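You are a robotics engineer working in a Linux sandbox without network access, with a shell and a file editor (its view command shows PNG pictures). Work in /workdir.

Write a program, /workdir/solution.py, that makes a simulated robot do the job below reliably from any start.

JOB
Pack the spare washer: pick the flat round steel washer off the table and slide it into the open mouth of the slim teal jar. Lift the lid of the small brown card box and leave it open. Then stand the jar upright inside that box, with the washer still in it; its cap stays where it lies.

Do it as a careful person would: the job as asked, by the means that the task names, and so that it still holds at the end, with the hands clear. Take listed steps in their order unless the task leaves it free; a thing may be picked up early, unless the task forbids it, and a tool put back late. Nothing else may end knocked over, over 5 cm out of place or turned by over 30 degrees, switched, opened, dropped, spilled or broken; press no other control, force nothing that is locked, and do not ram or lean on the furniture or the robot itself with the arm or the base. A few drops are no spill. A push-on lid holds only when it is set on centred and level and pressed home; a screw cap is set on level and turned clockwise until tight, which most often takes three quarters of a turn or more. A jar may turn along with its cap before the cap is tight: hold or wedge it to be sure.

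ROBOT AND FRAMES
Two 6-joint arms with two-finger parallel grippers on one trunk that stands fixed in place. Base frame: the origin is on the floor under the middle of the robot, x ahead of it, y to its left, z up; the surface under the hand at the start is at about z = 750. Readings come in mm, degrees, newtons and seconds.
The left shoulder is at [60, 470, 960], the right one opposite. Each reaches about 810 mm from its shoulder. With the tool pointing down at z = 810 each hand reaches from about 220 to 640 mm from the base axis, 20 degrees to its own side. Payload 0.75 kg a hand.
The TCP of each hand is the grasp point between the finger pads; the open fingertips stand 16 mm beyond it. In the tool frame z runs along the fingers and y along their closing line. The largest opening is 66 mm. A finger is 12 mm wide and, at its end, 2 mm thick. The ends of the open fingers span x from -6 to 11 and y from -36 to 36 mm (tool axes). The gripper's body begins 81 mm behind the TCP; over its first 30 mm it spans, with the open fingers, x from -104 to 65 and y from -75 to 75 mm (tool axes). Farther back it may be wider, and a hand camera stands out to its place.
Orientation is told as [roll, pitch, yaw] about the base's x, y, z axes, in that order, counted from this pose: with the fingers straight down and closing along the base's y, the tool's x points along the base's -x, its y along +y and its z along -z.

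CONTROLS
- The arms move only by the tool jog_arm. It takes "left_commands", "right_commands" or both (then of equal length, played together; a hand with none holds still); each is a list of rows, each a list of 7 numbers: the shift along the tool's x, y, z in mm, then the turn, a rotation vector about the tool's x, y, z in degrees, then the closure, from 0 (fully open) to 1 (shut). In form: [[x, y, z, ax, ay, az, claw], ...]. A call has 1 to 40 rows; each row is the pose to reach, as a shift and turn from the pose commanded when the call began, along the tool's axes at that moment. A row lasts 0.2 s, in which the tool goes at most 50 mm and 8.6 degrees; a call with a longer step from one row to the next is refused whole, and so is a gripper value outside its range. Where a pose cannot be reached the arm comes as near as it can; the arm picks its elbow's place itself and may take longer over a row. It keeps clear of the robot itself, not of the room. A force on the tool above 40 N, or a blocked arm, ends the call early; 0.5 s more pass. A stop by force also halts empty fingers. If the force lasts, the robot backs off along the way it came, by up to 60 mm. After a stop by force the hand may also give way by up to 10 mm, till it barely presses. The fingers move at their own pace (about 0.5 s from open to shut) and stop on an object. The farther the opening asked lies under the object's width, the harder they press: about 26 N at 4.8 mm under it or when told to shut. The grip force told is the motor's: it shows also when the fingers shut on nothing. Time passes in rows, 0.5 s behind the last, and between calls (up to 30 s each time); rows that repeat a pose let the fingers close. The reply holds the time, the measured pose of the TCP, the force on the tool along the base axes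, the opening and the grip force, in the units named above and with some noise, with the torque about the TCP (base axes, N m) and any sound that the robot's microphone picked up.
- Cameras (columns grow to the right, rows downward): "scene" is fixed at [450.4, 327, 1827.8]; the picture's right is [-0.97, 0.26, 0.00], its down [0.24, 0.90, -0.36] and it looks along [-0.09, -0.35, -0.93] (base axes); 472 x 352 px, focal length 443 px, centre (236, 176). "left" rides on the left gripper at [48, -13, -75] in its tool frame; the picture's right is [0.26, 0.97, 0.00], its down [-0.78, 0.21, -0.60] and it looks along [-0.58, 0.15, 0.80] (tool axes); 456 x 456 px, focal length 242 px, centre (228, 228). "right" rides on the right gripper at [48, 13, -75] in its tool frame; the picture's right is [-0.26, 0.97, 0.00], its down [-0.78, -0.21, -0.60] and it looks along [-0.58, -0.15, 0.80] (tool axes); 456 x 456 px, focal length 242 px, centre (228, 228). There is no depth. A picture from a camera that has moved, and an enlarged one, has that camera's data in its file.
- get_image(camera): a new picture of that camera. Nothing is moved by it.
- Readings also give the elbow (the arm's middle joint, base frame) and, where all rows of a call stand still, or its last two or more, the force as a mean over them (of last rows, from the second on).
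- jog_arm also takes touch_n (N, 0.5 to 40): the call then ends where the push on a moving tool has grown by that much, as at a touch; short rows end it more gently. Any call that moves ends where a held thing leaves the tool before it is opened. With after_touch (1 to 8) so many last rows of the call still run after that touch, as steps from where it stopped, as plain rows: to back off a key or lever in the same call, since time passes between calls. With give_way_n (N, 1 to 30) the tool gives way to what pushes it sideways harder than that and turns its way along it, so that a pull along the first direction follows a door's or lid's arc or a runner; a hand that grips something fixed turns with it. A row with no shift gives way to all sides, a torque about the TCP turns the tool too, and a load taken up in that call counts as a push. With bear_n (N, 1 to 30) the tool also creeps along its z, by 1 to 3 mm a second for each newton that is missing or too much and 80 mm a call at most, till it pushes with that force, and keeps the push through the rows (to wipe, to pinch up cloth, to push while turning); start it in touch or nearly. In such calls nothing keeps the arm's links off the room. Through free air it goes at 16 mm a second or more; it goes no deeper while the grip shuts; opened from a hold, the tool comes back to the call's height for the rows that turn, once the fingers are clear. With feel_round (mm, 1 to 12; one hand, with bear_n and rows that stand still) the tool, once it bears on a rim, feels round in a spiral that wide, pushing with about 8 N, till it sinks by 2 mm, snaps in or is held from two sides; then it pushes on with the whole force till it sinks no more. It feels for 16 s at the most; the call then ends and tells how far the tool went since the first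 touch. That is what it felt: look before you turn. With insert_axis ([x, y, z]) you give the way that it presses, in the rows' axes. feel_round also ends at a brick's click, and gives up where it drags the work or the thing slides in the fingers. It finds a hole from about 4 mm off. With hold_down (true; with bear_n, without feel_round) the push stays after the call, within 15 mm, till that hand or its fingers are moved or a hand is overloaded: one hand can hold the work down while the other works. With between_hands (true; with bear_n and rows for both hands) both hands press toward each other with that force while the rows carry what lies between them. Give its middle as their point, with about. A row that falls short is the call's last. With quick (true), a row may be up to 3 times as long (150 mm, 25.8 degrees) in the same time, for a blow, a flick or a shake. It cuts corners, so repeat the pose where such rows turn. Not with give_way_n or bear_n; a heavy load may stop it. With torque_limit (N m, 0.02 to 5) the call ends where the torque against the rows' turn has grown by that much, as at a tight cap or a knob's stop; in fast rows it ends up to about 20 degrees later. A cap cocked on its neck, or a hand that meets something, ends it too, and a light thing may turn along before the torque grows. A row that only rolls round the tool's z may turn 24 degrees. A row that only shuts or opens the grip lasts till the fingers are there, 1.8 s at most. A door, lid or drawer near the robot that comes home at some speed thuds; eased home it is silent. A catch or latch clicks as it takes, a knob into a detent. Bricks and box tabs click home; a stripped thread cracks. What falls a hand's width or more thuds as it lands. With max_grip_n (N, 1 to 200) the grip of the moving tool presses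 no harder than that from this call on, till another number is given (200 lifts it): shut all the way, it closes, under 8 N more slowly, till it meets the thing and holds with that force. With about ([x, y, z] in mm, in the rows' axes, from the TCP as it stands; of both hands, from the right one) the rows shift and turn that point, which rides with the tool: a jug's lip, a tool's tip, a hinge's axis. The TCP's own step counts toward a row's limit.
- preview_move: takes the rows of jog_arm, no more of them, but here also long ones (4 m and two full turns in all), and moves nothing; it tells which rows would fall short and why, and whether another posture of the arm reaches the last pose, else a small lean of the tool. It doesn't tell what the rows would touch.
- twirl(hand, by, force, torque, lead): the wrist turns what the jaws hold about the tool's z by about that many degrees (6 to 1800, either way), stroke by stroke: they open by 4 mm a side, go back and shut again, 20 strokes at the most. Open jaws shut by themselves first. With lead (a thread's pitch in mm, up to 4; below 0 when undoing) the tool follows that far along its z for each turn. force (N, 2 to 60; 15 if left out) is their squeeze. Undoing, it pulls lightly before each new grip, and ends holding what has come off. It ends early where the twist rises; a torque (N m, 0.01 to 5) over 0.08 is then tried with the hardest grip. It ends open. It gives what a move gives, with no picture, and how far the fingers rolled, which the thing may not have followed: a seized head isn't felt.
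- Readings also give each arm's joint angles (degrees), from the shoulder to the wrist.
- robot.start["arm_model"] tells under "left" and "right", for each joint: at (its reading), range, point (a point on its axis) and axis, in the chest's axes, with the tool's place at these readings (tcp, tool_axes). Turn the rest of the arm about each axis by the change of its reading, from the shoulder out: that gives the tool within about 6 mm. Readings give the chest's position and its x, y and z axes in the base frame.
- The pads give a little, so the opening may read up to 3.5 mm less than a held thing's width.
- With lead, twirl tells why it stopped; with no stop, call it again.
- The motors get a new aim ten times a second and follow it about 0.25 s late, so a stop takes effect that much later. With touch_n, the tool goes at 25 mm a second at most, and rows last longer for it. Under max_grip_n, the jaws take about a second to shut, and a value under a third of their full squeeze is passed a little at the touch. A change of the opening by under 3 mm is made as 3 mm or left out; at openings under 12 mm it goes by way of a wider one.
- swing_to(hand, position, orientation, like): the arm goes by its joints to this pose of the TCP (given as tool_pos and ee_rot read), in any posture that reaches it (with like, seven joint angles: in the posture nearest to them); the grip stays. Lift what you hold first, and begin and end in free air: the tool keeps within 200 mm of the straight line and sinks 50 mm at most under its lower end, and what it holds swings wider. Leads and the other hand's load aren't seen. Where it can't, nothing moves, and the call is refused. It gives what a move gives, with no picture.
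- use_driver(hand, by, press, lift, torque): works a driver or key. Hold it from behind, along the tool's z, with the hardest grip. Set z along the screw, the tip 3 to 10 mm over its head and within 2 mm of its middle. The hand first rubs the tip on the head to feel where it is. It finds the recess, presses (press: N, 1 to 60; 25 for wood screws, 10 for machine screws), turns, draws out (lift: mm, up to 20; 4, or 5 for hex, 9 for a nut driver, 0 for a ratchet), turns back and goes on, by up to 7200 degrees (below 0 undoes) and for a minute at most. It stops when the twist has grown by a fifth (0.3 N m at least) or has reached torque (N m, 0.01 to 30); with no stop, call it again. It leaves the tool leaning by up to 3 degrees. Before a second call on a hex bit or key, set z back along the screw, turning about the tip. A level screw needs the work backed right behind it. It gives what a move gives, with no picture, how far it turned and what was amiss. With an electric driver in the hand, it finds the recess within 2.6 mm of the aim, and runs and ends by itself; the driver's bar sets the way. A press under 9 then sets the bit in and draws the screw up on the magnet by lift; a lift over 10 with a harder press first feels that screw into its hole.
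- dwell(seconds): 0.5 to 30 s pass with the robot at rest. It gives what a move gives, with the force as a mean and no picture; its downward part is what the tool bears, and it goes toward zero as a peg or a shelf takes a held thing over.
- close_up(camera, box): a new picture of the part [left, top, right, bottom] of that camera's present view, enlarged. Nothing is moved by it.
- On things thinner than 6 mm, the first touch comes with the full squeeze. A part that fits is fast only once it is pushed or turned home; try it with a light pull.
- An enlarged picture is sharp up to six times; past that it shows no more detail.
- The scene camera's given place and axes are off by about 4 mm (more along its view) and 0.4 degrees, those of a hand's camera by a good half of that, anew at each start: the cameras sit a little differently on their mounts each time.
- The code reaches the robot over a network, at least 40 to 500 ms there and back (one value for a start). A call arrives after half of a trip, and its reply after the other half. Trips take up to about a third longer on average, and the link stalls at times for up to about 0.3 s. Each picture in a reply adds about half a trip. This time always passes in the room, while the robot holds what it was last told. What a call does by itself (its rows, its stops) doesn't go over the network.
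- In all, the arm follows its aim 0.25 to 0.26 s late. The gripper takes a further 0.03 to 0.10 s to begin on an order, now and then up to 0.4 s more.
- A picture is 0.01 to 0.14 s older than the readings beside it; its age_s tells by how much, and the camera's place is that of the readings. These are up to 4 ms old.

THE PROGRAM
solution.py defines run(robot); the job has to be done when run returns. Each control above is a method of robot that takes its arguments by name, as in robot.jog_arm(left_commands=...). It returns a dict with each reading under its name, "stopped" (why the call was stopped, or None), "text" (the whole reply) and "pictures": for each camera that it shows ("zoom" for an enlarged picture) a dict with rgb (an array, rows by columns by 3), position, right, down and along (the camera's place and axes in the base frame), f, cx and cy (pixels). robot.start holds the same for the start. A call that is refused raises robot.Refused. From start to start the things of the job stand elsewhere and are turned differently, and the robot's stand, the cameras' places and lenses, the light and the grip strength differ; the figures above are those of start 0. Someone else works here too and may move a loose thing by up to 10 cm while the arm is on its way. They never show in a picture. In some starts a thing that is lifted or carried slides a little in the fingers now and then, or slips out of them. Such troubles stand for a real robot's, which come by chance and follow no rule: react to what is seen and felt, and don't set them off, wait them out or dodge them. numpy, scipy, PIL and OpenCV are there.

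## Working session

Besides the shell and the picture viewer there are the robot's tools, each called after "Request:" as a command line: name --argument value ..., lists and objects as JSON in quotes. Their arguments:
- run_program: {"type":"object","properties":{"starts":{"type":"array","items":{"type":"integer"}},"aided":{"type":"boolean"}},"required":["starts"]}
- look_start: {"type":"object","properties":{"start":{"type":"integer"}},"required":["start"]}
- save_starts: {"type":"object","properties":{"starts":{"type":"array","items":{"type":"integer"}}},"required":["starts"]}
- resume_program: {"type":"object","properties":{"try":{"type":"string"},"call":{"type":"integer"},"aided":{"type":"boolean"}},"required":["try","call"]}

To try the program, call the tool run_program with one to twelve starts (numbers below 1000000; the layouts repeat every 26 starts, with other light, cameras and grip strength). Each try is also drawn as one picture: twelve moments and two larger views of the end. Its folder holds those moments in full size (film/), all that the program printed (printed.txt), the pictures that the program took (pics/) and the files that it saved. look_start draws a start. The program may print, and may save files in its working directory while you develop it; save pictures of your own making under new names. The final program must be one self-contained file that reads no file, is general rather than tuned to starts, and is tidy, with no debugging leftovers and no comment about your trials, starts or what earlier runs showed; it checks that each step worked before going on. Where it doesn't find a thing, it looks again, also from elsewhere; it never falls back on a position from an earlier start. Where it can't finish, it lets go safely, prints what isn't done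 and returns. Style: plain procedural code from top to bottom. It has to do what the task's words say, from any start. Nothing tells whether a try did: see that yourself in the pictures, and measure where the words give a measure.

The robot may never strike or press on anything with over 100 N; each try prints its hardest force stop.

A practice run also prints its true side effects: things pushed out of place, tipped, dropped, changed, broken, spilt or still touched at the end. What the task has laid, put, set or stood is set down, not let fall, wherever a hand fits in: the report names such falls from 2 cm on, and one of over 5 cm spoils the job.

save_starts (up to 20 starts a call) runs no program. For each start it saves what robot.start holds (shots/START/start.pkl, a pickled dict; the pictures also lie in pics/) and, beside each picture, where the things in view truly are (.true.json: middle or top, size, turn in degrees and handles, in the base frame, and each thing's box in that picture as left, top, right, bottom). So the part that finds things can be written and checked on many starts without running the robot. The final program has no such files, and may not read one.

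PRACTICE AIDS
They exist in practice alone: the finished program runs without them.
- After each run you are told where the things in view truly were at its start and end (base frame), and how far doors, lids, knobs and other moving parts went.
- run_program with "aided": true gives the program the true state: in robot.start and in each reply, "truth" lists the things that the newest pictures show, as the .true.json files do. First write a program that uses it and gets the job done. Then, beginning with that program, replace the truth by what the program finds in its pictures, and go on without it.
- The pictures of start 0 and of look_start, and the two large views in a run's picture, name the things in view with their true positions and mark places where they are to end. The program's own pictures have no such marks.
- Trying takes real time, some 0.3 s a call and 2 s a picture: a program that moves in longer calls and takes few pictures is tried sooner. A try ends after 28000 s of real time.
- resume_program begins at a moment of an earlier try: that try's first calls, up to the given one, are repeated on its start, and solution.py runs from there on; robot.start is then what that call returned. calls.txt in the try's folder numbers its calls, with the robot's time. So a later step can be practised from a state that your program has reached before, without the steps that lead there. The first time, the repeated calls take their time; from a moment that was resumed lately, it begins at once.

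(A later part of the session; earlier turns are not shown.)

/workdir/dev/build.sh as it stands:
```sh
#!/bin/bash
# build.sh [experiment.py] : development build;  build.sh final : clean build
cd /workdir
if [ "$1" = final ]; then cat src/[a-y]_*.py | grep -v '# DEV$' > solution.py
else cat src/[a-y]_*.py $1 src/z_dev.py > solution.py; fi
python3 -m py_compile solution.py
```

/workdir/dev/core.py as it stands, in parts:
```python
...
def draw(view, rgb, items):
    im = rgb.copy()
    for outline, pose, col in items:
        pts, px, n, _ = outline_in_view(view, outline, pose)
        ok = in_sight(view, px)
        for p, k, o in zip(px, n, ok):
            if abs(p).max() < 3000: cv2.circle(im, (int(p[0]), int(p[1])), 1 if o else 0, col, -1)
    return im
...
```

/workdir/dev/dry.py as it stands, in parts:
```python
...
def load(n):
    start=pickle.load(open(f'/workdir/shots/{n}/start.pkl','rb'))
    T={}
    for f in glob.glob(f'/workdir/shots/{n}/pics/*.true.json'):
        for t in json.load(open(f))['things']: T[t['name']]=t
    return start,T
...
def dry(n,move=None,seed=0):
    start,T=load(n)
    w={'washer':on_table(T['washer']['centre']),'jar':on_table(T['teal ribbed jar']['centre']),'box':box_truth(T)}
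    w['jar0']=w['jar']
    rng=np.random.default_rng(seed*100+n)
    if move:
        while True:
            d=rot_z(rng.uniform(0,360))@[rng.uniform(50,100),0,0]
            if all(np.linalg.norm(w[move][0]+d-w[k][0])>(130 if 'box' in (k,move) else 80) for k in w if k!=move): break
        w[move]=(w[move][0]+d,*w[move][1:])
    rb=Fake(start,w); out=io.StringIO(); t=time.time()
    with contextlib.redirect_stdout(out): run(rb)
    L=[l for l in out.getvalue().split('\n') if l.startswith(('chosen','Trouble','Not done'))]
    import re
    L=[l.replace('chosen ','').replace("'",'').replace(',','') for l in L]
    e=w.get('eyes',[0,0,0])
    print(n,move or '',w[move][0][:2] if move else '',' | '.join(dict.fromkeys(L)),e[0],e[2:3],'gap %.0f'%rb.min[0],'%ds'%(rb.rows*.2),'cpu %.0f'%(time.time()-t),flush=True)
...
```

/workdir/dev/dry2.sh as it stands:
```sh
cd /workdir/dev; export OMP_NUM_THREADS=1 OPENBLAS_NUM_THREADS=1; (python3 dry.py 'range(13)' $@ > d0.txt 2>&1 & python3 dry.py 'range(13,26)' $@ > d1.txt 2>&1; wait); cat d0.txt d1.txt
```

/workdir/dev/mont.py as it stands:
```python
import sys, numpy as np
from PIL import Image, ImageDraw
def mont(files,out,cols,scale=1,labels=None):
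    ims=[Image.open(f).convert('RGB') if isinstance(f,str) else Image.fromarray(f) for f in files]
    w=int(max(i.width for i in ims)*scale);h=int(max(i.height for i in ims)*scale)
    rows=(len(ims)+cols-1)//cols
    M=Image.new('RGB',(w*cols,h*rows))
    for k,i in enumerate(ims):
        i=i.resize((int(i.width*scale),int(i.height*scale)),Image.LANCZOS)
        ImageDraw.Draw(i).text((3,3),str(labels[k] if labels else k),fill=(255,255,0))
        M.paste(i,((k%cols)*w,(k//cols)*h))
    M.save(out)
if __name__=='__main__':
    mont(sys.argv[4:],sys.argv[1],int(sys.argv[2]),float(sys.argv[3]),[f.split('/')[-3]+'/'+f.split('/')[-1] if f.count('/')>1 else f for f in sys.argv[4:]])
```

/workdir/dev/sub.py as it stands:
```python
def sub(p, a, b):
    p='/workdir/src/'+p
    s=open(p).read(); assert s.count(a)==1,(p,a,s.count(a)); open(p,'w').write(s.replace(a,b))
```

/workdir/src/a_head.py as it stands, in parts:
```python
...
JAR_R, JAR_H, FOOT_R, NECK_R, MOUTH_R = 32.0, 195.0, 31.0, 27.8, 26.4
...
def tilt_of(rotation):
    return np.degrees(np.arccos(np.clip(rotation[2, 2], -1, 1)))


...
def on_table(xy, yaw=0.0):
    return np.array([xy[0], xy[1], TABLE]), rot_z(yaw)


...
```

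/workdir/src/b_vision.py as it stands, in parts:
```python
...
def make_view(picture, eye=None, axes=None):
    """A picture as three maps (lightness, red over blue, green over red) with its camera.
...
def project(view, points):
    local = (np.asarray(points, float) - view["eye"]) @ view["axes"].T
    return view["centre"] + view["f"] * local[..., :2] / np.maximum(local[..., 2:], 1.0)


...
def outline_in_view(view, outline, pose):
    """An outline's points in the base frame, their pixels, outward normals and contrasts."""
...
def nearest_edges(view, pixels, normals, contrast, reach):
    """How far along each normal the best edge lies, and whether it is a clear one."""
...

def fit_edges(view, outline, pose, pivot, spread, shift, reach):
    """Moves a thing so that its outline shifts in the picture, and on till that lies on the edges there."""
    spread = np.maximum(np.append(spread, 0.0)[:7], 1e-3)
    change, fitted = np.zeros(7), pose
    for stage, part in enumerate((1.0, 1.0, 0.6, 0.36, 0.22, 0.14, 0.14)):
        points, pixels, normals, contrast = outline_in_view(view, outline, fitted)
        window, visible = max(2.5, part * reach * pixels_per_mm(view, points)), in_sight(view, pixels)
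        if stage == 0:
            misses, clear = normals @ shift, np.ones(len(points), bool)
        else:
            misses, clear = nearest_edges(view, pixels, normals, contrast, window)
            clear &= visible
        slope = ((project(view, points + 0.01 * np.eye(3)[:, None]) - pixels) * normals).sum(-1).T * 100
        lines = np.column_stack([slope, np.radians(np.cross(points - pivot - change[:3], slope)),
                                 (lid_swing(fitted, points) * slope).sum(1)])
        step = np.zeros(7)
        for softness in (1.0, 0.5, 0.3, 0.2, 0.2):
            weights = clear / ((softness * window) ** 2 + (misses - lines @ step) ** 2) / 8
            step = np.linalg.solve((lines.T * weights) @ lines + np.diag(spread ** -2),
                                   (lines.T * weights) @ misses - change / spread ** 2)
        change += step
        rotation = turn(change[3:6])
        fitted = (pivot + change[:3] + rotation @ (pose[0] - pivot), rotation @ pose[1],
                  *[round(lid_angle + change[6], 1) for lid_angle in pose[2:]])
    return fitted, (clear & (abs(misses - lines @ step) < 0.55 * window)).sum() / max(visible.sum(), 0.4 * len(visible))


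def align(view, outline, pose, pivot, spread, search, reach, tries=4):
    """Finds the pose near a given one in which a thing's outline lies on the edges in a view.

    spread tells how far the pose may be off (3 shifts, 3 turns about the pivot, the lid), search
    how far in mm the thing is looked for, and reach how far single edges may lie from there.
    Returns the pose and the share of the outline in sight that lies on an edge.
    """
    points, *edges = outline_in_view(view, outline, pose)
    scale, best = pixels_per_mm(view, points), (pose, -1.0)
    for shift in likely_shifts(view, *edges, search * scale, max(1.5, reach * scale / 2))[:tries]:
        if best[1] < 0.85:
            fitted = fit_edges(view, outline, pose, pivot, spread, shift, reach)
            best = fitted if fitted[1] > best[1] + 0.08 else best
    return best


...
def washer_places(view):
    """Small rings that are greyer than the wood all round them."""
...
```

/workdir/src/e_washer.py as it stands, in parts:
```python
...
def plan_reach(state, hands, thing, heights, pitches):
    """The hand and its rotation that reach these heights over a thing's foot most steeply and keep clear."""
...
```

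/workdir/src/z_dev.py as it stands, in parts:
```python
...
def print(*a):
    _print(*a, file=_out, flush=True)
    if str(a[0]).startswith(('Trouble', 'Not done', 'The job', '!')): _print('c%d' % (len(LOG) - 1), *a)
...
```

Request:
run_program --starts '[0,2,3,7,9,11,13,25]' --aided true

```text
start 0: the program ran to its end; ended at 190 s after 145 calls; force stops 1, the hardest at 45 N; side effects: none; picture: runs/036_start0/film.png
truly, at the start (base frame, mm): washer middle [277.0, -200.0, 751.0], turned -108.0 degrees; teal jar top [357.0, 175.0, 754.0], turned 87.0 degrees; bolt box lid middle [658.0, 157.0, 801.0], turned to -0.0 degrees (shut 0.0, open 130.0); teal ribbed jar middle [357.0, 175.0, 847.0], turned 87.0 degrees; spares box top [662.0, 156.0, 754.0], turned -98.0 degrees
truly, at the end (base frame, mm): washer middle [487.0, -220.0, 751.0], turned -132.0 degrees; bolt box lid middle [658.0, 157.0, 801.0], turned to -0.0 degrees (shut 0.0, open 130.0); teal ribbed jar middle [357.0, 175.0, 847.0], turned 87.0 degrees; spares box top [662.0, 156.0, 754.0], turned -98.0 degrees
truly, parts that move: bolt box lid turns from 0 (shut) to 130 (open) degrees: -0 at the start, -0 to -0 on the way, -0 at the end
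c19 Trouble 25 the washer is not where it was seen
c38 ! stopped: stopped in row 1 (right hand): the force on the tool passed its limit at 45 N (the reading
c46 ! tilt 30 went 8
c69 ! tilt 55 went 156
c92 ! tilt 29 went 10
c115 ! tilt 55 went 167
c145 ! tilt 30 went 12

start 2: the program ran to its end; ended at 42 s after 41 calls; force stops 0; side effects: none; picture: runs/036_start2/film.png
truly, at the start (base frame, mm): washer middle [400.0, -43.0, 751.0], turned -11.0 degrees; teal jar top [377.0, 153.0, 754.0], turned -127.0 degrees; bolt box lid middle [529.0, 310.0, 801.0], turned to -0.0 degrees (shut 0.0, open 130.0); teal ribbed jar middle [377.0, 153.0, 847.0], turned -127.0 degrees; spares box top [528.0, 314.0, 754.0], turned 21.0 degrees; bolt box middle [528.0, 314.0, 775.0], turned 21.0 degrees
truly, at the end (base frame, mm): washer middle [481.0, -220.0, 751.0], turned -40.0 degrees; teal jar top [377.0, 153.0, 754.0], turned -127.0 degrees; bolt box lid middle [529.0, 310.0, 801.0], turned to -0.0 degrees (shut 0.0, open 130.0); teal ribbed jar middle [377.0, 153.0, 847.0], turned -127.0 degrees; spares box top [528.0, 314.0, 754.0], turned 21.0 degrees; bolt box middle [528.0, 314.0, 775.0], turned 21.0 degrees
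truly, parts that move: bolt box lid turns from 0 (shut) to 130 (open) degrees: -0 at the start, -0 to -0 on the way, -0 at the end
c34 ! tilt 30 went 10
c41 ! lost

start 3: the program ran to its end; ended at 165 s after 143 calls; force stops 0; side effects: none; picture: runs/036_start3/film.png
truly, at the start (base frame, mm): washer middle [310.0, -155.0, 751.0], turned 127.0 degrees; bolt box lid middle [564.0, 327.0, 801.0], turned to -0.0 degrees (shut 0.0, open 130.0); teal ribbed jar middle [394.0, 164.0, 847.0], turned -78.0 degrees; spares box top [568.0, 328.0, 754.0], turned -70.0 degrees; bolt box middle [568.0, 328.0, 775.0], turned -70.0 degrees
truly, at the end (base frame, mm): washer middle [665.0, -106.0, 751.0], turned 105.0 degrees; bolt box lid middle [564.0, 327.0, 801.0], turned to -0.0 degrees (shut 0.0, open 130.0); teal ribbed jar middle [394.0, 164.0, 847.0], turned -78.0 degrees; spares box top [568.0, 328.0, 754.0], turned -70.0 degrees
truly, parts that move: bolt box lid turns from 0 (shut) to 130 (open) degrees: -0 at the start, -0 to -0 on the way, -0 at the end
c29 ! tilt 31 went 10
c55 ! tilt 30 went 7
c78 ! tilt 55 went 163
c114 ! tilt 30 went []
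c138 ! tilt 55 went 223
c143 Trouble 0 no hand can reach the washer

start 7: the program ran to its end; ended at 80 s after 77 calls; force stops 0; side effects: none; picture: runs/036_start7/film.png
truly, at the start (base frame, mm): washer middle [452.0, -290.0, 751.0], turned 132.0 degrees; bolt box lid middle [597.0, 199.0, 801.0], turned to -0.0 degrees (shut 0.0, open 130.0); teal ribbed jar middle [434.0, 119.0, 847.0], turned 61.0 degrees; spares box top [597.0, 195.0, 754.0], turned -179.0 degrees
truly, at the end (base frame, mm): washer middle [713.0, -81.0, 751.0], turned 148.0 degrees; bolt box lid middle [597.0, 199.0, 801.0], turned to -0.0 degrees (shut 0.0, open 130.0); teal ribbed jar middle [434.0, 119.0, 847.0], turned 61.0 degrees; spares box top [597.0, 195.0, 754.0], turned -179.0 degrees; vice jaw middle [340.0, 680.0, 820.0], slid to 0.0 (shut 0.0, open 80.0)
truly, parts that move: bolt box lid turns from 0 (shut) to 130 (open) degrees: -0 at the start, -0 to -0 on the way, -0 at the end; vice jaw slides from 0 (shut) to 80 (open) mm: 0 at the start, 0 to 0 on the way, 0 at the end
c14 Trouble 25 the washer is not where it was seen
c39 ! tilt 30 went 5
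c62 ! tilt 54 went 277
c67 Trouble 25 no hand can reach the washer
c72 Trouble 0 no hand can reach the washer
c77 Trouble 0 no hand can reach the washer

start 9: the program ran to its end; ended at 264 s after 173 calls; force stops 0; side effects: none; picture: runs/036_start9/film.png
truly, at the start (base frame, mm): washer middle [373.0, -139.0, 751.0], turned 23.0 degrees; bolt box lid middle [594.0, 374.0, 801.0], turned to -0.0 degrees (shut 0.0, open 130.0); teal ribbed jar middle [459.0, 135.0, 847.0], turned 17.0 degrees; spares box top [595.0, 370.0, 754.0], turned -158.0 degrees
truly, at the end (base frame, mm): washer middle [467.0, -235.0, 751.0], turned 17.0 degrees; bolt box lid middle [594.0, 374.0, 801.0], turned to -0.0 degrees (shut 0.0, open 130.0); teal ribbed jar middle [459.0, 135.0, 847.0], turned 17.0 degrees; spares box top [595.0, 370.0, 754.0], turned -158.0 degrees
truly, parts that move: bolt box lid turns from 0 (shut) to 130 (open) degrees: -0 at the start, -0 to -0 on the way, -0 at the end
c30 ! tilt 30 went 8
c55 ! tilt 30 went 4
c90 ! tilt 55 went 223
c127 ! tilt 10 went []
c150 ! tilt 55 went 178
c173 ! tilt 25 went 14

start 11: the program ran to its end; ended at 98 s after 89 calls; force stops 0; side effects: none; picture: runs/036_start11/film.png
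truly, at the start (base frame, mm): washer middle [371.0, -264.0, 751.0], turned 119.0 degrees; bolt box lid middle [504.0, 324.0, 801.0], turned to -0.0 degrees (shut 0.0, open 130.0); teal ribbed jar middle [395.0, 193.0, 847.0], turned -147.0 degrees; spares box top [500.0, 323.0, 754.0], turned 103.0 degrees; bolt box middle [500.0, 323.0, 775.0], turned 103.0 degrees
truly, at the end (base frame, mm): washer middle [723.0, -105.0, 751.0], turned -178.0 degrees; bolt box lid middle [504.0, 324.0, 801.0], turned to -0.0 degrees (shut 0.0, open 130.0); teal ribbed jar middle [395.0, 193.0, 847.0], turned -147.0 degrees; spares box top [500.0, 323.0, 754.0], turned 103.0 degrees; bolt box middle [500.0, 323.0, 775.0], turned 103.0 degrees
truly, parts that move: bolt box lid turns from 0 (shut) to 130 (open) degrees: -0 at the start, -0 to -0 on the way, -0 at the end
c28 ! tilt 30 went 10
c51 ! tilt 30 went 6
c74 ! tilt 55 went 273
c79 Trouble 25 no hand can reach the washer
c84 Trouble 0 no hand can reach the washer
c89 Trouble 0 no hand can reach the washer

start 13: the program ran to its end; ended at 195 s after 156 calls; force stops 0; side effects: none; picture: runs/036_start13/film.png
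truly, at the start (base frame, mm): washer middle [422.0, -133.0, 751.0], turned -156.0 degrees; teal jar top [431.0, 158.0, 754.0], turned 131.0 degrees; bolt box lid middle [603.0, 179.0, 801.0], turned to -0.0 degrees (shut 0.0, open 130.0); teal ribbed jar middle [431.0, 158.0, 847.0], turned 131.0 degrees; spares box top [605.0, 175.0, 754.0], turned -155.0 degrees
truly, at the end (base frame, mm): washer middle [528.0, -206.0, 751.0], turned -133.0 degrees; teal jar top [431.0, 158.0, 754.0], turned 131.0 degrees; bolt box lid middle [603.0, 179.0, 801.0], turned to -0.0 degrees (shut 0.0, open 130.0); teal ribbed jar middle [431.0, 158.0, 847.0], turned 131.0 degrees; spares box top [605.0, 175.0, 754.0], turned -155.0 degrees; teal ribbed jar cap middle [750.0, -100.0, 760.0], turned -90.0 degrees; vice jaw middle [340.0, 680.0, 820.0], slid to 0.0 (shut 0.0, open 80.0); vice screw bar middle [265.0, 680.0, 796.0], turned to 0.0 degrees (shut 0.0, open 200.0)
truly, parts that move: bolt box lid turns from 0 (shut) to 130 (open) degrees: -0 at the start, -0 to -0 on the way, -0 at the end; vice jaw slides from 0 (shut) to 80 (open) mm: 0 at the start, 0 to 0 on the way, 0 at the end; vice screw bar turns from 0 (shut) to 200 (open) degrees: 0 at the start, 0 to 0 on the way, 0 at the end
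c38 ! tilt 30 went 16
c57 ! stopped: stopped in row 5 (right hand): the held thing left the tool; the commanded pose is now the
c57 Trouble 25 what the right hand held has slipped out
c78 ! stopped: stopped in row 7 (right hand): the held thing left the tool; the commanded pose is now the
c78 Trouble 0 what the right hand held has slipped out
c113 ! tilt 30 went 15
c136 ! tilt 55 went 115
c156 ! stopped: stopped in row 9 (right hand): the held thing left the tool; the commanded pose is now the
c156 Trouble 0 what the right hand held has slipped out

start 25: the program ran to its end; ended at 218 s after 152 calls; force stops 0; side effects: none; picture: runs/036_start25/film.png
truly, at the start (base frame, mm): washer middle [497.0, -258.0, 751.0], turned 134.0 degrees; bolt box lid middle [451.0, 238.0, 801.0], turned to -0.0 degrees (shut 0.0, open 130.0); teal ribbed jar middle [454.0, 78.0, 847.0], turned 16.0 degrees; spares box top [455.0, 239.0, 754.0], turned -77.0 degrees; bolt box middle [455.0, 239.0, 775.0], turned -77.0 degrees
truly, at the end (base frame, mm): washer middle [470.0, -230.0, 751.0], turned 74.0 degrees; bolt box lid middle [451.0, 238.0, 801.0], turned to -0.0 degrees (shut 0.0, open 130.0); teal ribbed jar middle [454.0, 78.0, 847.0], turned 16.0 degrees; spares box top [455.0, 239.0, 754.0], turned -77.0 degrees
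truly, parts that move: bolt box lid turns from 0 (shut) to 130 (open) degrees: -0 at the start, -0 to -0 on the way, -0 at the end
c17 Trouble 25 the washer is not where it was seen
c43 ! tilt 30 went 4
c66 ! tilt 55 went 176
c90 ! tilt 24 went []
c113 ! tilt 55 went 181
c152 ! tilt 25 went 10
```

```bash
cd /workdir; ls runs | tail -9; cat src/e_washer.py; for s in 0 2 3 7 9 11 13 25; do echo "== $s"; grep "washer miss\|shut on\|stopped" runs/036_start$s/dev.txt | cut -c1-150; done; grep -v "settle\|error" runs/036_start2/dev.txt | tail -8 | cut -c1-150; ls runs/036_start2/pics | tail -12
```

```text
035_start118
036_start0
036_start11
036_start13
036_start2
036_start25
036_start3
036_start7
036_start9


# ---------------------------------------------------------------- the washer

def tips_at(point, rotation, tip_x=TIP_X):
    """The tool's pose with the middle between the fingertips at a point."""
    return point - rotation @ [tip_x, 0, TIP_Z], rotation


def plan_reach(state, hands, thing, heights, pitches):
    """The hand and its rotation that reach these heights over a thing's foot most steeply and keep clear."""
    point, others = state[thing][0], dict(state, **{thing: None})
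    options = [(100 * hands.index(hand) + abs(swing) + 3 * pitch + abs(spin) / 3, hand,
                hand_down(heading(point - shoulder_of(hand)) + swing + spin, pitch))
               for hand in hands for swing in range(-60, 61, 20) for pitch in pitches
               for spin in ((0,) if pitch else range(-120, 121, 30))]

    def postures(hand, rotation):
        return postures_for(state, hand, [tips_at(point + height * UP, rotation) for height in heights])

    def room_to_things(hand, rotation):
        return min(clearance(others, hand, joints, table=False) for joints in postures(hand, rotation)) / 25

    plan = cheapest(options, lambda *option: room_in(postures(*option)), room_to_things)
    if plan is None:
        raise Trouble("no hand can reach the %s" % thing)
    return plan


def pick_up_washer(state):
    """Pinches the washer by its rim, with the fingertips on the table."""
    hand, rotation = plan_reach(state, ["right", "left"], "washer", (110, 50, -4), range(0, 51, 5))
    low_corner = TIP_X + min(3.5, -20 * rotation[2, 0])

    def over(height):
        return tips_at(state["washer"][0] + height * UP, rotation, low_corner)

    travel(state, hand, joints_to_reach(state, hand, over(110)))
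    fix_on(state, hand, "washer", first=True)
    settle(state, hand, over(50), 3.0)
    fix_on(state, hand, "washer")
    set_fingers(state, hand, 42)
    for _ in range(3):
        settle_on(state, hand, "washer", over(10), 2.0)
        touch_down(state, hand, [over(-4)], 20)
        fix_on(state, hand, "washer")
        miss = placed(hand_pose(state, hand), [low_corner, 0, TIP_Z]) - state["washer"][0]
        print("washer miss", miss @ rot_z(heading(rotation[:, 1]) - 90), state["readings"][hand + "_contact_force"])  # DEV
        if abs(miss @ np.cross(UP, rotation[:, 1])) < 2.0 and abs(miss @ rotation[:, 1]) < 6 and miss[2] < 2.0:
            break
    shut_on(state, hand, 2 * WASHER_R, "washer")
    state[hand]["loaded_at"] = joints_to_reach(state, hand, over(110))
    glide(state, hand, [over(110)])
    if not holds(state, hand):
        raise Slip("the washer slipped out of the fingers")


def lay_washer_back(state, hand):
    travel(state, hand, state[hand]["loaded_at"], 120)
    position, rotation = hand_pose(state, hand)
    glide(state, hand, [(position - 110 * UP, rotation)], 30)
    set_fingers(state, hand, 42)


def slide_washer_in(state, hand):
    """Lowers the washer into the jar's mouth and lets it go there."""
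    _, rotation = plan_reach(state, [hand], "jar", JAR_H + np.array([60, 25, -5]), range(20, 86, 5))

    def over(height):
        return tips_at(state["jar"][0] + (JAR_H + height) * UP, rotation)

    travel(state, hand, joints_to_reach(state, hand, over(60)), 120)
    fix_on(state, hand, "jar", first=True)
    settle_on(state, hand, "jar", over(25), 2.5)
    glide(state, hand, [over(np.interp(tilt_of(-rotation), [35, 85], [-4, 10]))], 30)
    if not holds(state, hand):
        raise Slip("the washer slipped out of the fingers")
    set_fingers(state, hand, 32)
    glide(state, hand, [over(60)])
    set_fingers(state, hand, FULL_OPENING)


def washer_in_jar(state):
    """Looks down into the jar."""
    mouth = state["jar"][0] + JAR_H * UP
    hand = go_to_look(state, ["right", "left"], [(0, mouth + 145 * UP)], mouth, sights=(2.0, 0.0, -0.5))
    fix_on(state, hand, "jar", first=True)
    position, rotation = hand_pose(state, hand)
    aside = (state["jar"][0] - camera_now(state, hand)["eye"]) * [1, 1, 0]
    settle(state, hand, (position + aside, rotation))
    fix_on(state, hand, "jar")
    view = take_view(state, hand, placed(state["jar"], circle(JAR_R, 0.0, np.arange(0, 360, 45.0))[0]), 5)
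    note(view, "jar", state["jar"], state["jar"], 0, "inside")  # DEV
    return washer_on_floor(view, state["jar"])


def put_washer_in_jar(state):
    find_jar_and_cap(state)
    if state["box"] is None:
        find(state, "box")
    if len(free_hands(state)) == 2:
        if not find_from_above(state, "washer"):
            if washer_in_jar(state):
                return
            find_with_hands(state, "washer")
        pick_up_washer(state)
    slide_washer_in(state, next(hand for hand in SIDE if holds(state, hand)))
    if not washer_in_jar(state):
        raise Trouble("the washer is not seen in the jar")
== 0
washer miss [-0.  -0.5  1. ] [-15.4, -7.5, 19.5]
! stopped: stopped in row 1 (right hand): the force on the tool passed its limit at 45 N (the reading
shut on washer 22.2
washer miss [ 0.2 -0.4  0.2] [7.8, 5.3, 10.5]
shut on washer 22.4
washer miss [ 0.4 -1.2  0.7] [-4.0, -2.4, 5.3]
shut on washer 22.3
washer miss [-1.4  0.3 -0.4] [-16.5, -10.9, 9.5]
shut on washer 22.6
washer miss [ 2.7 -1.8  1.2] [-25.4, -13.0, 3.9]
washer miss [-0.2 -1.   1.2] [-23.1, -12.8, 8.1]
shut on washer 22.1
== 2
washer miss [2.5 0.7 0.8] [-13.6, -14.6, 6.1]
washer miss [-0.7 -0.3  0.8] [-11.7, -15.0, 13.0]
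shut on washer 22.3
== 3
washer miss [0.4 2.3 1.2] [-5.5, -4.2, 11.3]
shut on washer 22.1
washer miss [ 1.7 -2.5  1. ] [1.5, 0.3, 8.4]
shut on washer 22.4
washer miss [0.1 0.3 0.1] [-15.6, -9.6, 7.9]
shut on washer 22.4
washer miss [ 2.1 -1.2  0.7] [5.8, 3.1, 5.5]
washer miss [ 2.4 -0.8  0.6] [-25.9, -13.2, 9.1]
washer miss [ 0.1 -0.4  0.8] [-3.1, -1.9, 7.9]
shut on washer 22.1
washer miss [-0.   0.9 -0.5] [2.3, 0.8, 7.7]
shut on washer 22.4
== 7
washer miss [0.7 2.5 1.3] [-8.3, -3.5, 11.6]
shut on washer 22.1
washer miss [-1.5  0.3  0.2] [-4.2, -1.2, 8.4]
shut on washer 22.1
== 9
washer miss [1.9 1.5 0.8] [-4.5, -2.7, 9.1]
shut on washer 22.8
washer miss [1.6 1.4 0.7] [-4.4, -3.6, 8.6]
shut on washer 22.8
washer miss [ 3.5 -0.2  0.4] [-18.6, -9.1, 5.2]
washer miss [-0.3 -0.4  0.2] [-9.6, -6.3, 10.6]
shut on washer 22.8
washer miss [ 3.  -1.4  1.7] [-23.5, -11.0, 9.0]
washer miss [ 2.5 -2.2  1.8] [-18.6, -9.1, 8.4]
washer miss [ 0.3 -1.3  1.9] [-14.7, -6.5, 8.8]
shut on washer 22.3
washer miss [-0.6  0.4 -0.3] [-15.5, -8.8, 10.2]
shut on washer 23.0
washer miss [1.5 0.1 1.3] [-28.1, -14.1, 9.4]
shut on washer 22.4
== 11
washer miss [-0.2  0.9  1.4] [-5.6, -5.8, 12.2]
shut on washer 22.2
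washer miss [ 0.6 -0.   1.4] [-7.9, -2.2, 11.1]
shut on washer 22.8
washer miss [0.2 0.3 0.5] [1.5, 2.5, 8.2]
shut on washer 23.0
== 13
washer miss [ 3.9 -0.9  1.3] [-6.2, -6.4, 8.2]
washer miss [-0.2  0.4  1.4] [-10.9, -10.2, 11.9]
shut on washer 22.2
washer miss [ 1.7 -0.7  1.3] [-12.7, -8.2, 10.8]
shut on washer 22.4
! stopped: stopped in row 5 (right hand): the held thing left the tool; the commanded pose is now the
washer miss [ 0.5 -0.1 -0.1] [-6.3, -3.5, 10.0]
shut on washer 22.5
! stopped: stopped in row 7 (right hand): the held thing left the tool; the commanded pose is now the
washer miss [ 2.2 -0.6  1.2] [-5.0, -4.4, 11.2]
washer miss [ 0.4 -1.3  1.3] [-12.9, -7.1, 5.9]
shut on washer 22.4
washer miss [0.8 1.3 0.5] [-2.7, -0.9, 9.3]
shut on washer 22.4
washer miss [ 1.2 -0.1  0.9] [-12.1, -6.6, 9.9]
shut on washer 22.4
! stopped: stopped in row 9 (right hand): the held thing left the tool; the commanded pose is now the
== 25
washer miss [0.3 0.3 1.4] [-16.5, -9.7, 16.6]
shut on washer 22.8
washer miss [-0.3  0.9 -0.3] [-14.4, -9.6, 5.9]
shut on washer 22.9
washer miss [ 1.8 -1.4  1.3] [-7.2, -2.6, 7.2]
shut on washer 22.6
washer miss [-0.5  0.5 -0.3] [-3.1, -1.3, 9.5]
shut on washer 22.5
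washer miss [2.2 0.8 1.5] [-22.2, -14.1, 10.5]
washer miss [-0.4 -0.2  1.5] [-11.0, -8.6, 13.4]
shut on washer 22.3
 8 c26 fix right washer 1.0 [0.7 0.3 0.1] [-0.1 -0.2 -0. ]
washer miss [-0.7 -0.3  0.8] [-11.7, -15.0, 13.0]
shut on washer 22.3
  call 30 heard: thud
! tilt 30 went 10
 9 c36 search scene jar 0.79 [3.5 0.4 0.2] [-0.4  0.2 -0.1]
caps [array([642., -56.])]
! lost
041_zoom.json
041_zoom.png
042_scene.json
042_scene.png
043_scene.json
043_scene.png
044_zoom.json
044_zoom.png
045_scene.json
045_scene.png
046_zoom.json
046_zoom.png
```

```bash
cd /workdir; python3 dev/mont.py /workdir/dev/m1.png 2 1.3 runs/036_start2/pics/043_scene.png runs/036_start2/pics/044_zoom.png runs/036_start2/pics/045_scene.png runs/036_start2/pics/046_zoom.png; cat dev/core.py
```

```text
import glob, sys
exec(compile(''.join(open(f).read() for f in sorted(glob.glob('/workdir/src/[a-y]_*.py'))), 'core_all', 'exec'))
import pickle
DEBUG = []
np.set_printoptions(precision=1, suppress=True, linewidth=200)
from mont import mont
def draw(view, rgb, items):
    im = rgb.copy()
    for outline, pose, col in items:
        pts, px, n, _ = outline_in_view(view, outline, pose)
        ok = in_sight(view, px)
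        for p, k, o in zip(px, n, ok):
            if abs(p).max() < 3000: cv2.circle(im, (int(p[0]), int(p[1])), 1 if o else 0, col, -1)
    return im
def box_truth(T):
    l=T['bolt box lid']; ax=np.array(l['axis']); v=np.array([-ax[1],ax[0],0]); v/=np.linalg.norm(v)
    c0=np.array(l['pivot'])+36*v
    if 'bolt box' in T: c0=(c0+np.array(T['bolt box']['centre']))/2
    return (*on_table(c0, heading(v)), 0.0)
def note(*a): pass
```

View /workdir/dev/m1.png

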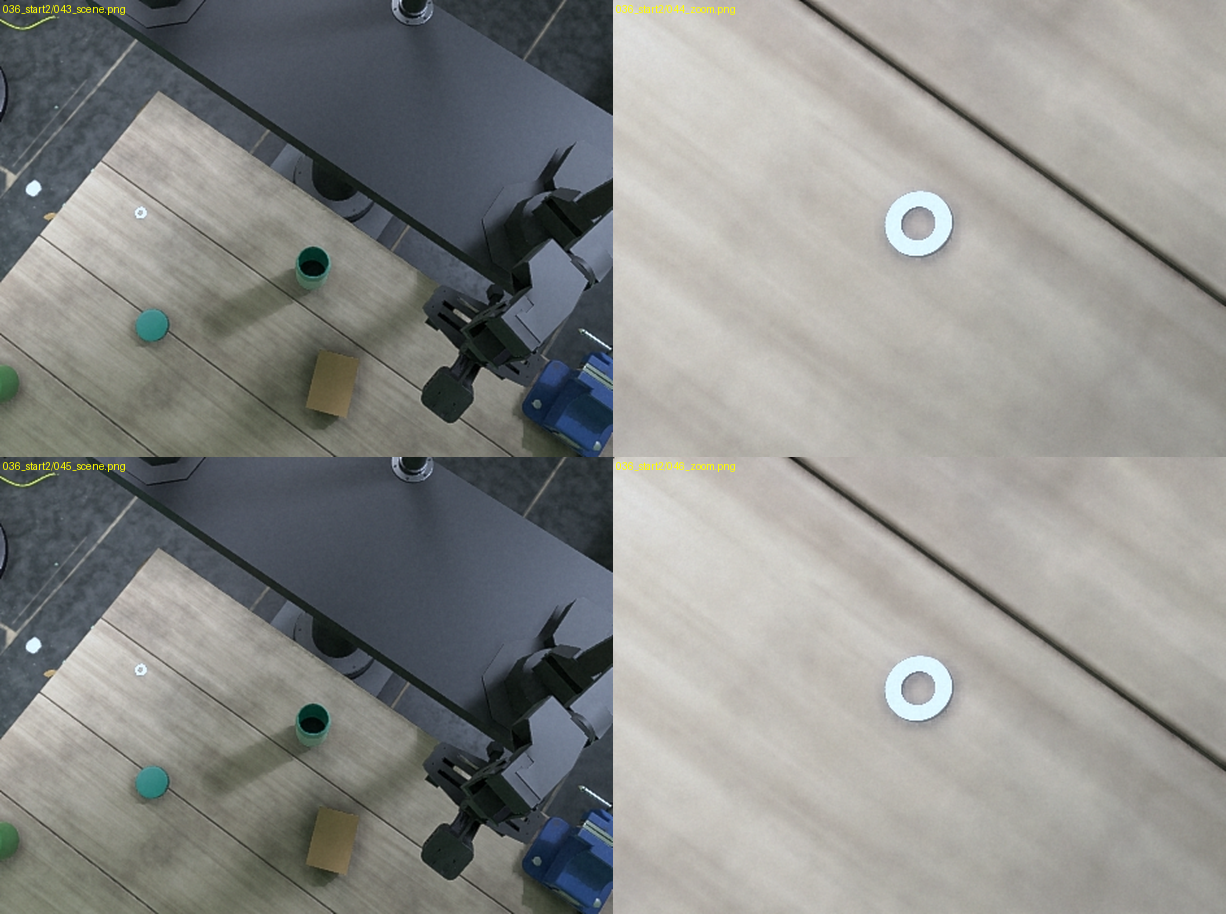

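```bash
cd /workdir/dev; cat > t_lost.py <<'EOF'
from core import *
import json
from PIL import Image
def pic(p):
    j=json.load(open(p+'.json')); 
    return j, np.array(Image.open(p+'.png').convert('RGB'))
j,rgb=pic('/workdir/runs/036_start2/pics/044_zoom'); print(j)
j0,rgb0=pic('/workdir/runs/036_start2/pics/043_scene'); print(j0)
print(rgb[172,218], rgb[172,235], rgb[172,190])
EOF
python3 t_lost.py
```

```text
{'position': [497.3, 215.8, 1907.8], 'right': [-0.5787, 0.8155, 0.0], 'down': [0.7989, 0.5669, -0.2009], 'along': [-0.1638, -0.1162, -0.9796], 'f': 2550.9, 'cx': 996.7, 'cy': 244.6, 'age_s': 0.046}
{'position': [497.3, 215.8, 1907.8], 'right': [-0.5787, 0.8155, 0.0], 'down': [0.7989, 0.5669, -0.2009], 'along': [-0.1638, -0.1162, -0.9796], 'f': 427.6, 'cx': 236.0, 'cy': 176.0, 'age_s': 0.024}
[225 250 255] [184 180 180] [188 184 177]
```

```bash
cd /workdir/dev; cat >> t_lost.py <<'EOF'
v0=make_view(dict(j0,rgb=rgb0)); v=make_view(dict(j,rgb=rgb))
P=washer_places(v0); print(P)
g=on_table(P[0]); tilt=.4
print(project(v,g[0]), v['maps'][172,218], v['maps'][172,190], v['maps'][172,235])
spread = [20, 20, 3 * tilt, tilt, tilt, 12, 0]
pose,share=align(v,washer_outline,g,g[0],spread,10,3.0,1); print(pose[0],share)
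pts,px,n,c=outline_in_view(v,washer_outline,pose)
m,clear=nearest_edges(v,px,n,c,2.5); print(np.round(m,1),clear.astype(int))
im=draw(v,rgb,[(washer_outline,g,(0,0,255)),(washer_outline,pose,(255,0,0))])
w=np.clip((v['maps'][...,1]+.2)*600,0,255).astype(np.uint8)
out=np.hstack([im[122:222,185:285],np.dstack([w]*3)[122:222,185:285]])
cv2.imwrite('m1.png',cv2.resize(out,None,fx=5,fy=5,interpolation=cv2.INTER_NEAREST)[...,::-1])
EOF
python3 t_lost.py
```

```text
{'position': [497.3, 215.8, 1907.8], 'right': [-0.5787, 0.8155, 0.0], 'down': [0.7989, 0.5669, -0.2009], 'along': [-0.1638, -0.1162, -0.9796], 'f': 2550.9, 'cx': 996.7, 'cy': 244.6, 'age_s': 0.046}
{'position': [497.3, 215.8, 1907.8], 'right': [-0.5787, 0.8155, 0.0], 'down': [0.7989, 0.5669, -0.2009], 'along': [-0.1638, -0.1162, -0.9796], 'f': 427.6, 'cx': 236.0, 'cy': 176.0, 'age_s': 0.024}
[225 250 255] [184 180 180] [188 184 177]
[array([ 482., -230.])]
[235.4 175.2] [ 5.5 -0.1  0.1] [ 5.3  0.1 -0. ] [ 5.2  0.  -0. ]
[ 480.8 -229.4  750.1] 0.618421052631579
[ 0.5  0.3  0.2  0.3  0.8  1.   1.2  1.3  1.1  1.3  1.7  1.5  1.8  1.7  1.8  1.9  2.   2.   2.   2.   1.7  1.8  2.   1.5  1.3  1.5  1.1  1.   1.1  0.6  0.6  0.6  0.6  0.7  0.3  0.2  0.2  0.2  0.1
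  0.   0.1  0.3  0.2  0.3  0.1  0.2 -0.  -0.2 -0.2 -0.1  1.   1.3  1.7  1.8  2.   2.   2.   2.   2.   2.   2.   2.   2.   1.8  1.7  1.8  1.1  1.1  0.8  0.8  0.5  0.6  0.7  0.7  0.8  0.5] [1 1 1 1 1 1 1 1 1 1 1 1 1 1 1 1 1 1 1 1 1 1 1 1 1 1 1 1 1 1 1 1 1 1 1 1 1 1 1 1 1 1 1 1 1 1 1 1 1 1 1 1 1 1 1 1 1 1 0 0 0 0 0 0 1 1 1 1 1 1 1 1 1 1 1 1]
```

View /workdir/dev/m1.png

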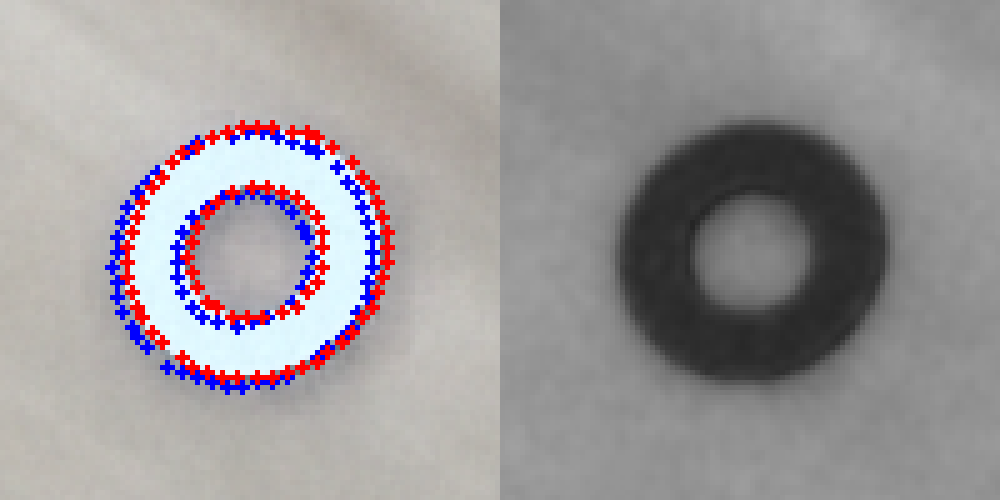

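```bash
cd /workdir/dev; cat refit.py; cat > t_swell.py <<'EOF'
from core import *
import core, json, inspect
from PIL import Image
src=open('/workdir/src/b_vision.py').read()
f=src[src.index('def fit_edges'):src.index('def align')]
new=f.replace('''    return fitted, (clear & (abs(misses - lines @ step) < 0.55 * window)).sum() / max(visible.sum(), 0.4 * len(visible))''','''    misses = misses - lines @ step
    swell = np.clip(np.median(misses), 0, 1) * (outline is washer_outline)
    return fitted, (clear & (abs(misses - swell) < 0.55 * window)).sum() / max(visible.sum(), 0.4 * len(visible))''')
old=core.fit_edges; exec(new,core.__dict__); newf=core.fit_edges
def pic(p):
    return dict(json.load(open(p[:-4]+'.json')),rgb=np.array(Image.open(p).convert('RGB')))
for run in sys.argv[1:]:
    fs=[p for p in sorted(glob.glob('/workdir/runs/%s/pics/*.png'%run)) if 'true' not in p]; out=[]
    for i,p in enumerate(fs):
        if p.endswith('zoom.png'): continue
        zs=[]
        for q in fs[i+1:]:
            if not q.endswith('zoom.png'): break
            zs.append(q)
        if not zs: continue
        P0=pic(p); v0=make_view(P0); places=washer_places(v0)
        for q in zs:
            Z=pic(q)
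            if Z['position']!=P0['position']: continue
            v=make_view(Z); tilt=.4 if 'scene' in p else 3
            for pl in places:
                g=on_table(pl)
                if np.linalg.norm(project(v,g[0])-np.array(v['hidden'].shape[::-1])/2)<25 and Z['f']/P0['f']>3.5:
                    r=[]
                    for fn in (old,newf):
                        core.fit_edges=fn; r.append(round(core.align(v,washer_outline,g,g[0],[20,20,3*tilt,tilt,tilt,12,0],10,3.0,1)[1],2))
                    out.append('%s%.2f/%.2f'%('s' if tilt<1 else 'h',*r))
    print(run,' '.join(out),flush=True)
EOF
export OMP_NUM_THREADS=1; python3 t_swell.py 031_start78 & python3 t_swell.py 036_start2 036_start0 036_start3 036_start9 036_start13 031_start67 031_start73 032_start87; wait
```

```text
from core import *
import time
def fits(run):
    d=pickle.load(open(f'/workdir/runs/{run}/log.pkl','rb'))
    out=[]
    for n,(view,thing,before,after,tag,call) in enumerate(d['fits']):
        v=dict(view); w=make_view({'rgb':v['rgb'],'f':1,'cx':0,'cy':0},np.zeros(3),np.eye(3)); v['maps']=w['maps']; v['colours']=w['colours']
        out.append((n,v,thing,before,after,tag,call))
    return out
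if __name__=='__main__':
    ims=[]
    for run in sys.argv[2:]:
        for n,v,thing,before,after,tag,call in fits(run):
            if thing!=sys.argv[1] or tag=='inside': continue
            t=time.time()
            if 'scene' in tag: pose,share=align([v],OUTLINES[thing],before,before[0],[20,20,1.2,.4,.4,12],search=10,reach=8)
            else: pose,share=align([v],OUTLINES[thing],before,v['eye'],[8,8,8,2,2,2*(thing=='box')],search=20,reach=8)
            print(run,n,tag,round(share,2),pose[0]-after[0],turn_vector(pose[1]@after[1].T),round(time.time()-t,2))
            ims.append(draw(v,v['rgb'],[(OUTLINES[thing],pose,(255,0,0))]))
    mont(ims[:15],'/workdir/dev/m1.png',5)
036_start2 s0.80/0.99 s0.62/0.92 s0.58/0.92
036_start0 s1.00/1.00 s1.00/1.00 s1.00/1.00 s1.00/1.00 s1.00/1.00 s1.00/1.00
036_start3 s1.00/1.00 s1.00/1.00 s1.00/1.00 s1.00/1.00 s1.00/1.00 s1.00/1.00
036_start9 s1.00/1.00 s1.00/1.00 s1.00/1.00 s1.00/1.00 s1.00/1.00 s1.00/1.00
031_start78 s1.00/1.00 s1.00/1.00 s0.21/0.21 s0.25/0.24 s0.17/0.17 s0.25/0.25 s0.18/0.21 s0.22/0.22 s0.22/0.22 s0.18/0.18 s0.22/0.22 s0.22/0.22 s0.25/0.25 s0.22/0.22 s0.24/0.24 s0.20/0.20 s0.26/0.26 s0.20/0.21 s0.20/0.20 s0.24/0.22 s0.21/0.21 s0.21/0.21 s0.12/0.12 s0.22/0.22 s0.22/0.18 s0.22/0.22 s0.24/0.24 s0.22/0.22 s0.18/0.18 s0.18/0.18 s0.24/0.24 s0.24/0.18 s0.17/0.17 s0.22/0.22 s0.26/0.26 s0.22/0.24 s0.22/0.22 s0.25/0.25 s0.24/0.24 s0.29/0.28 s0.21/0.20 s0.22/0.22 s0.22/0.22 s0.17/0.17 s0.24/0.24 s0.18/0.18 s0.17/0.17 s0.22/0.25 s0.22/0.22 s0.25/0.25
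036_start13 s1.00/1.00 s0.89/0.89 s0.93/0.95 s1.00/1.00 s0.99/0.99 s0.78/0.80
031_start67 s0.87/0.87
031_start73 s1.00/1.00 s1.00/1.00 s0.20/0.17 s0.04/0.05 s0.20/0.18 s0.18/0.21 s0.22/0.22 s0.09/0.09
032_start87 s1.00/1.00 s0.13/0.13 s0.14/0.14
```

```bash
cd /workdir/dev; python3 - <<'EOF'
import pickle
L=pickle.load(open('/workdir/runs/036_start0/log.pkl','rb'))['log']
for i in range(33,41):
    n,kw,r=L[i]
    print(i,n,r.get('right_tool_pos'),r.get('right_ee_rot'),r.get('right_contact_force'),r.get('right_opening'),r.get('right_joint angles'), [round(x,1) for x in kw['right_commands'][-1]] if 'right_commands' in kw else '')
print(L[38][2]['stopped'])
EOF
cat > e6.py <<'EOF'
from sub import sub
sub('b_vision.py', '''    return fitted, (clear & (abs(misses - lines @ step) < 0.55 * window)).sum() / max(visible.sum(), 0.4 * len(visible))
''', '''    misses = misses - lines @ step
    glare = np.clip(np.median(misses), 0, 1) if outline is washer_outline else 0  # bright steel looks a little fatter
    return fitted, (clear & (abs(misses - glare) < 0.55 * window)).sum() / max(visible.sum(), 0.4 * len(visible))
''')
sub('e_washer.py', '''def pick_up_washer(state):
    """Pinches the washer by its rim, with the fingertips on the table."""
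    hand, rotation = plan_reach(state, ["right", "left"], "washer", (110, 50, -4), range(0, 51, 5))
''', '''def rotation_at_mouth(state, hand):
    return plan_reach(state, [hand], "jar", JAR_H + np.array([60, 25, -5]), range(20, 86, 5))[1]


def plan_pinch(state):
    """The hand and its rotation at the washer.

    Where the hand has to lean far to reach the jar, it leans here too and so carries the washer
    fairly level, for a washer that drops on its edge rolls away.
    """
    heights = 110, 50, -4
    hand, rotation = plan_reach(state, ["right", "left"], "washer", heights, range(0, 51, 5))
    least_pitch = min(30, round(tilt_of(-rotation_at_mouth(state, hand))) - 30)
    if least_pitch > round(tilt_of(-rotation)):
        with suppress(Trouble):
            return plan_reach(state, [hand], "washer", heights, range(least_pitch, 51, 5))
    return hand, rotation


def pick_up_washer(state):
    """Pinches the washer by its rim, with the fingertips on the table."""
    hand, rotation = plan_pinch(state)
    print("pinch", hand, round(tilt_of(-rotation)), round(tilt_of(-rotation_at_mouth(state, hand))))  # DEV
''')
sub('e_washer.py', '''    _, rotation = plan_reach(state, [hand], "jar", JAR_H + np.array([60, 25, -5]), range(20, 86, 5))
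''', '''    rotation = rotation_at_mouth(state, hand)
''')
EOF
python3 e6.py; cd ..; dev/build.sh; sed -i "s/('chosen','Trouble','Not done')/('pinch','Trouble','Not done')/" dev/dry.py; bash dev/dry2.sh | cut -c1-150
```

```text
33 jog_arm [319.1, -272.7, 777.4] [1.3, -24.1, 75.7] [-4.7, -4.0, 6.7] 42.0 [25.7, 16.4, 0.0, 138.3, 62.7, 21.6, -108.8] [13.5, -5.6, 35.4, 0.4, 0.5, -0.0, 0.4]
34 close_up None None None None None 
35 jog_arm [321.1, -273.7, 768.0] [1.2, -24.5, 76.4] [-14.2, -12.4, 28.4] 44.3 [25.0, 18.7, 0.0, 138.0, 67.7, 21.4, -115.4] [7.3, -2.9, 11.8, -0.1, 0.1, 0.3, 0.4]
36 jog_arm [320.7, -273.6, 768.0] [1.3, -24.6, 76.5] [-15.4, -7.5, 19.5] 43.7 [25.0, 18.7, 0.0, 138.0, 67.6, 21.5, -115.3] [-1.1, -0.4, -2.8, 0.1, -0.3, -0.4, 0.4]
37 close_up None None None None None 
38 jog_arm [322.2, -273.1, 768.4] [1.2, -24.7, 76.7] [1.2, 0.7, -1.1] 22.2 [24.9, 18.8, 0.0, 137.7, 67.7, 21.7, -115.6] [0.0, 0.0, 0.0, 0.0, 0.0, 0.0, 1.0]
39 jog_arm [322.2, -273.0, 768.5] [1.3, -24.8, 76.5] [7.1, 2.5, -0.2] 22.2 [24.9, 18.8, 0.0, 137.8, 67.9, 21.7, -115.7] [0.0, 0.0, 0.0, 0.0, 0.0, 0.0, 1.0]
40 jog_arm [318.6, -272.8, 876.8] [2.2, -24.1, 75.4] [0.3, -0.2, -9.7] 22.2 [25.4, -1.7, 0.0, 134.2, 33.1, 38.0, -75.1] [-51.1, 1.9, -105.2, 0.7, -0.2, 0.4, 1.0]
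stopped in row 1 (right hand): the force on the tool passed its limit at 45 N (the readings are from after the stop); the commanded pose is now the measured one
0   pinch right 25 55 (30, 485) [(80, 485)] gap 62 147s cpu 2
1   pinch right 10 40 (20, 466) [(60, 387)] gap 78 156s cpu 2
2   pinch right 20 50 (-30, 387) [(-80, 574)] gap 88 133s cpu 2
3   pinch right 25 55 (10, 466) [(50, 387)] gap 73 139s cpu 2
4   pinch right 0 20 (-30, 406) [(-80, 485)] gap 93 134s cpu 3
5   pinch right 10 40 (-30, 406) [(-80, 574)] gap 95 136s cpu 2
6   pinch right 5 35 (150, 387) [(100, 485)] gap 152 128s cpu 2
7   pinch right 20 50 (160, 406) [(110, 485)] gap 125 126s cpu 2
8   pinch right 0 20 (-140, 406) [(-90, 485)] gap 86 142s cpu 3
9   pinch right 25 55 (160, 466) [(110, 466)] gap 204 135s cpu 2
10   pinch right 0 25 (140, 387) [(90, 406)] gap 92 145s cpu 2
11   pinch right 30 60 (-160, 387) [(-110, 387)] gap 107 136s cpu 2
12   pinch right 0 20 (-170, 387) [(140, 485)] gap 138 150s cpu 2
13   pinch right 25 55 (140, 406) [(90, 485)] gap 112 135s cpu 2
14   pinch right 35 20 (-130, 387) [(-80, 485)] gap 87 154s cpu 4
15   pinch right 0 20 (-10, 485) [(60, 406)] gap 52 153s cpu 2
16   pinch right 0 20 (0, 466) [(50, 387)] gap 105 138s cpu 2
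17   pinch right 0 30 (140, 574) [(100, 387)] gap 141 139s cpu 2
18   pinch right 5 35 (140, 485) [(90, 485)] gap 155 141s cpu 2
19   pinch right 0 20 (-30, 485) [(-80, 338)] gap 76 137s cpu 3
20   pinch right 15 45 (140, 338) [(90, 406)] gap 93 146s cpu 2
21   pinch right 0 20 (150, 338) [(100, 485)] gap 52 132s cpu 2
22   pinch right 0 20 (50, 485) [(90, 338)] gap 76 138s cpu 3
23   pinch right 0 30 (0, 485) [(60, 406)] gap 65 147s cpu 2
24   pinch right 0 30 (120, 406) [(80, 485)] gap 109 149s cpu 2
25   pinch right 15 45 (30, 485) [(80, 485)] gap 77 129s cpu 2
```

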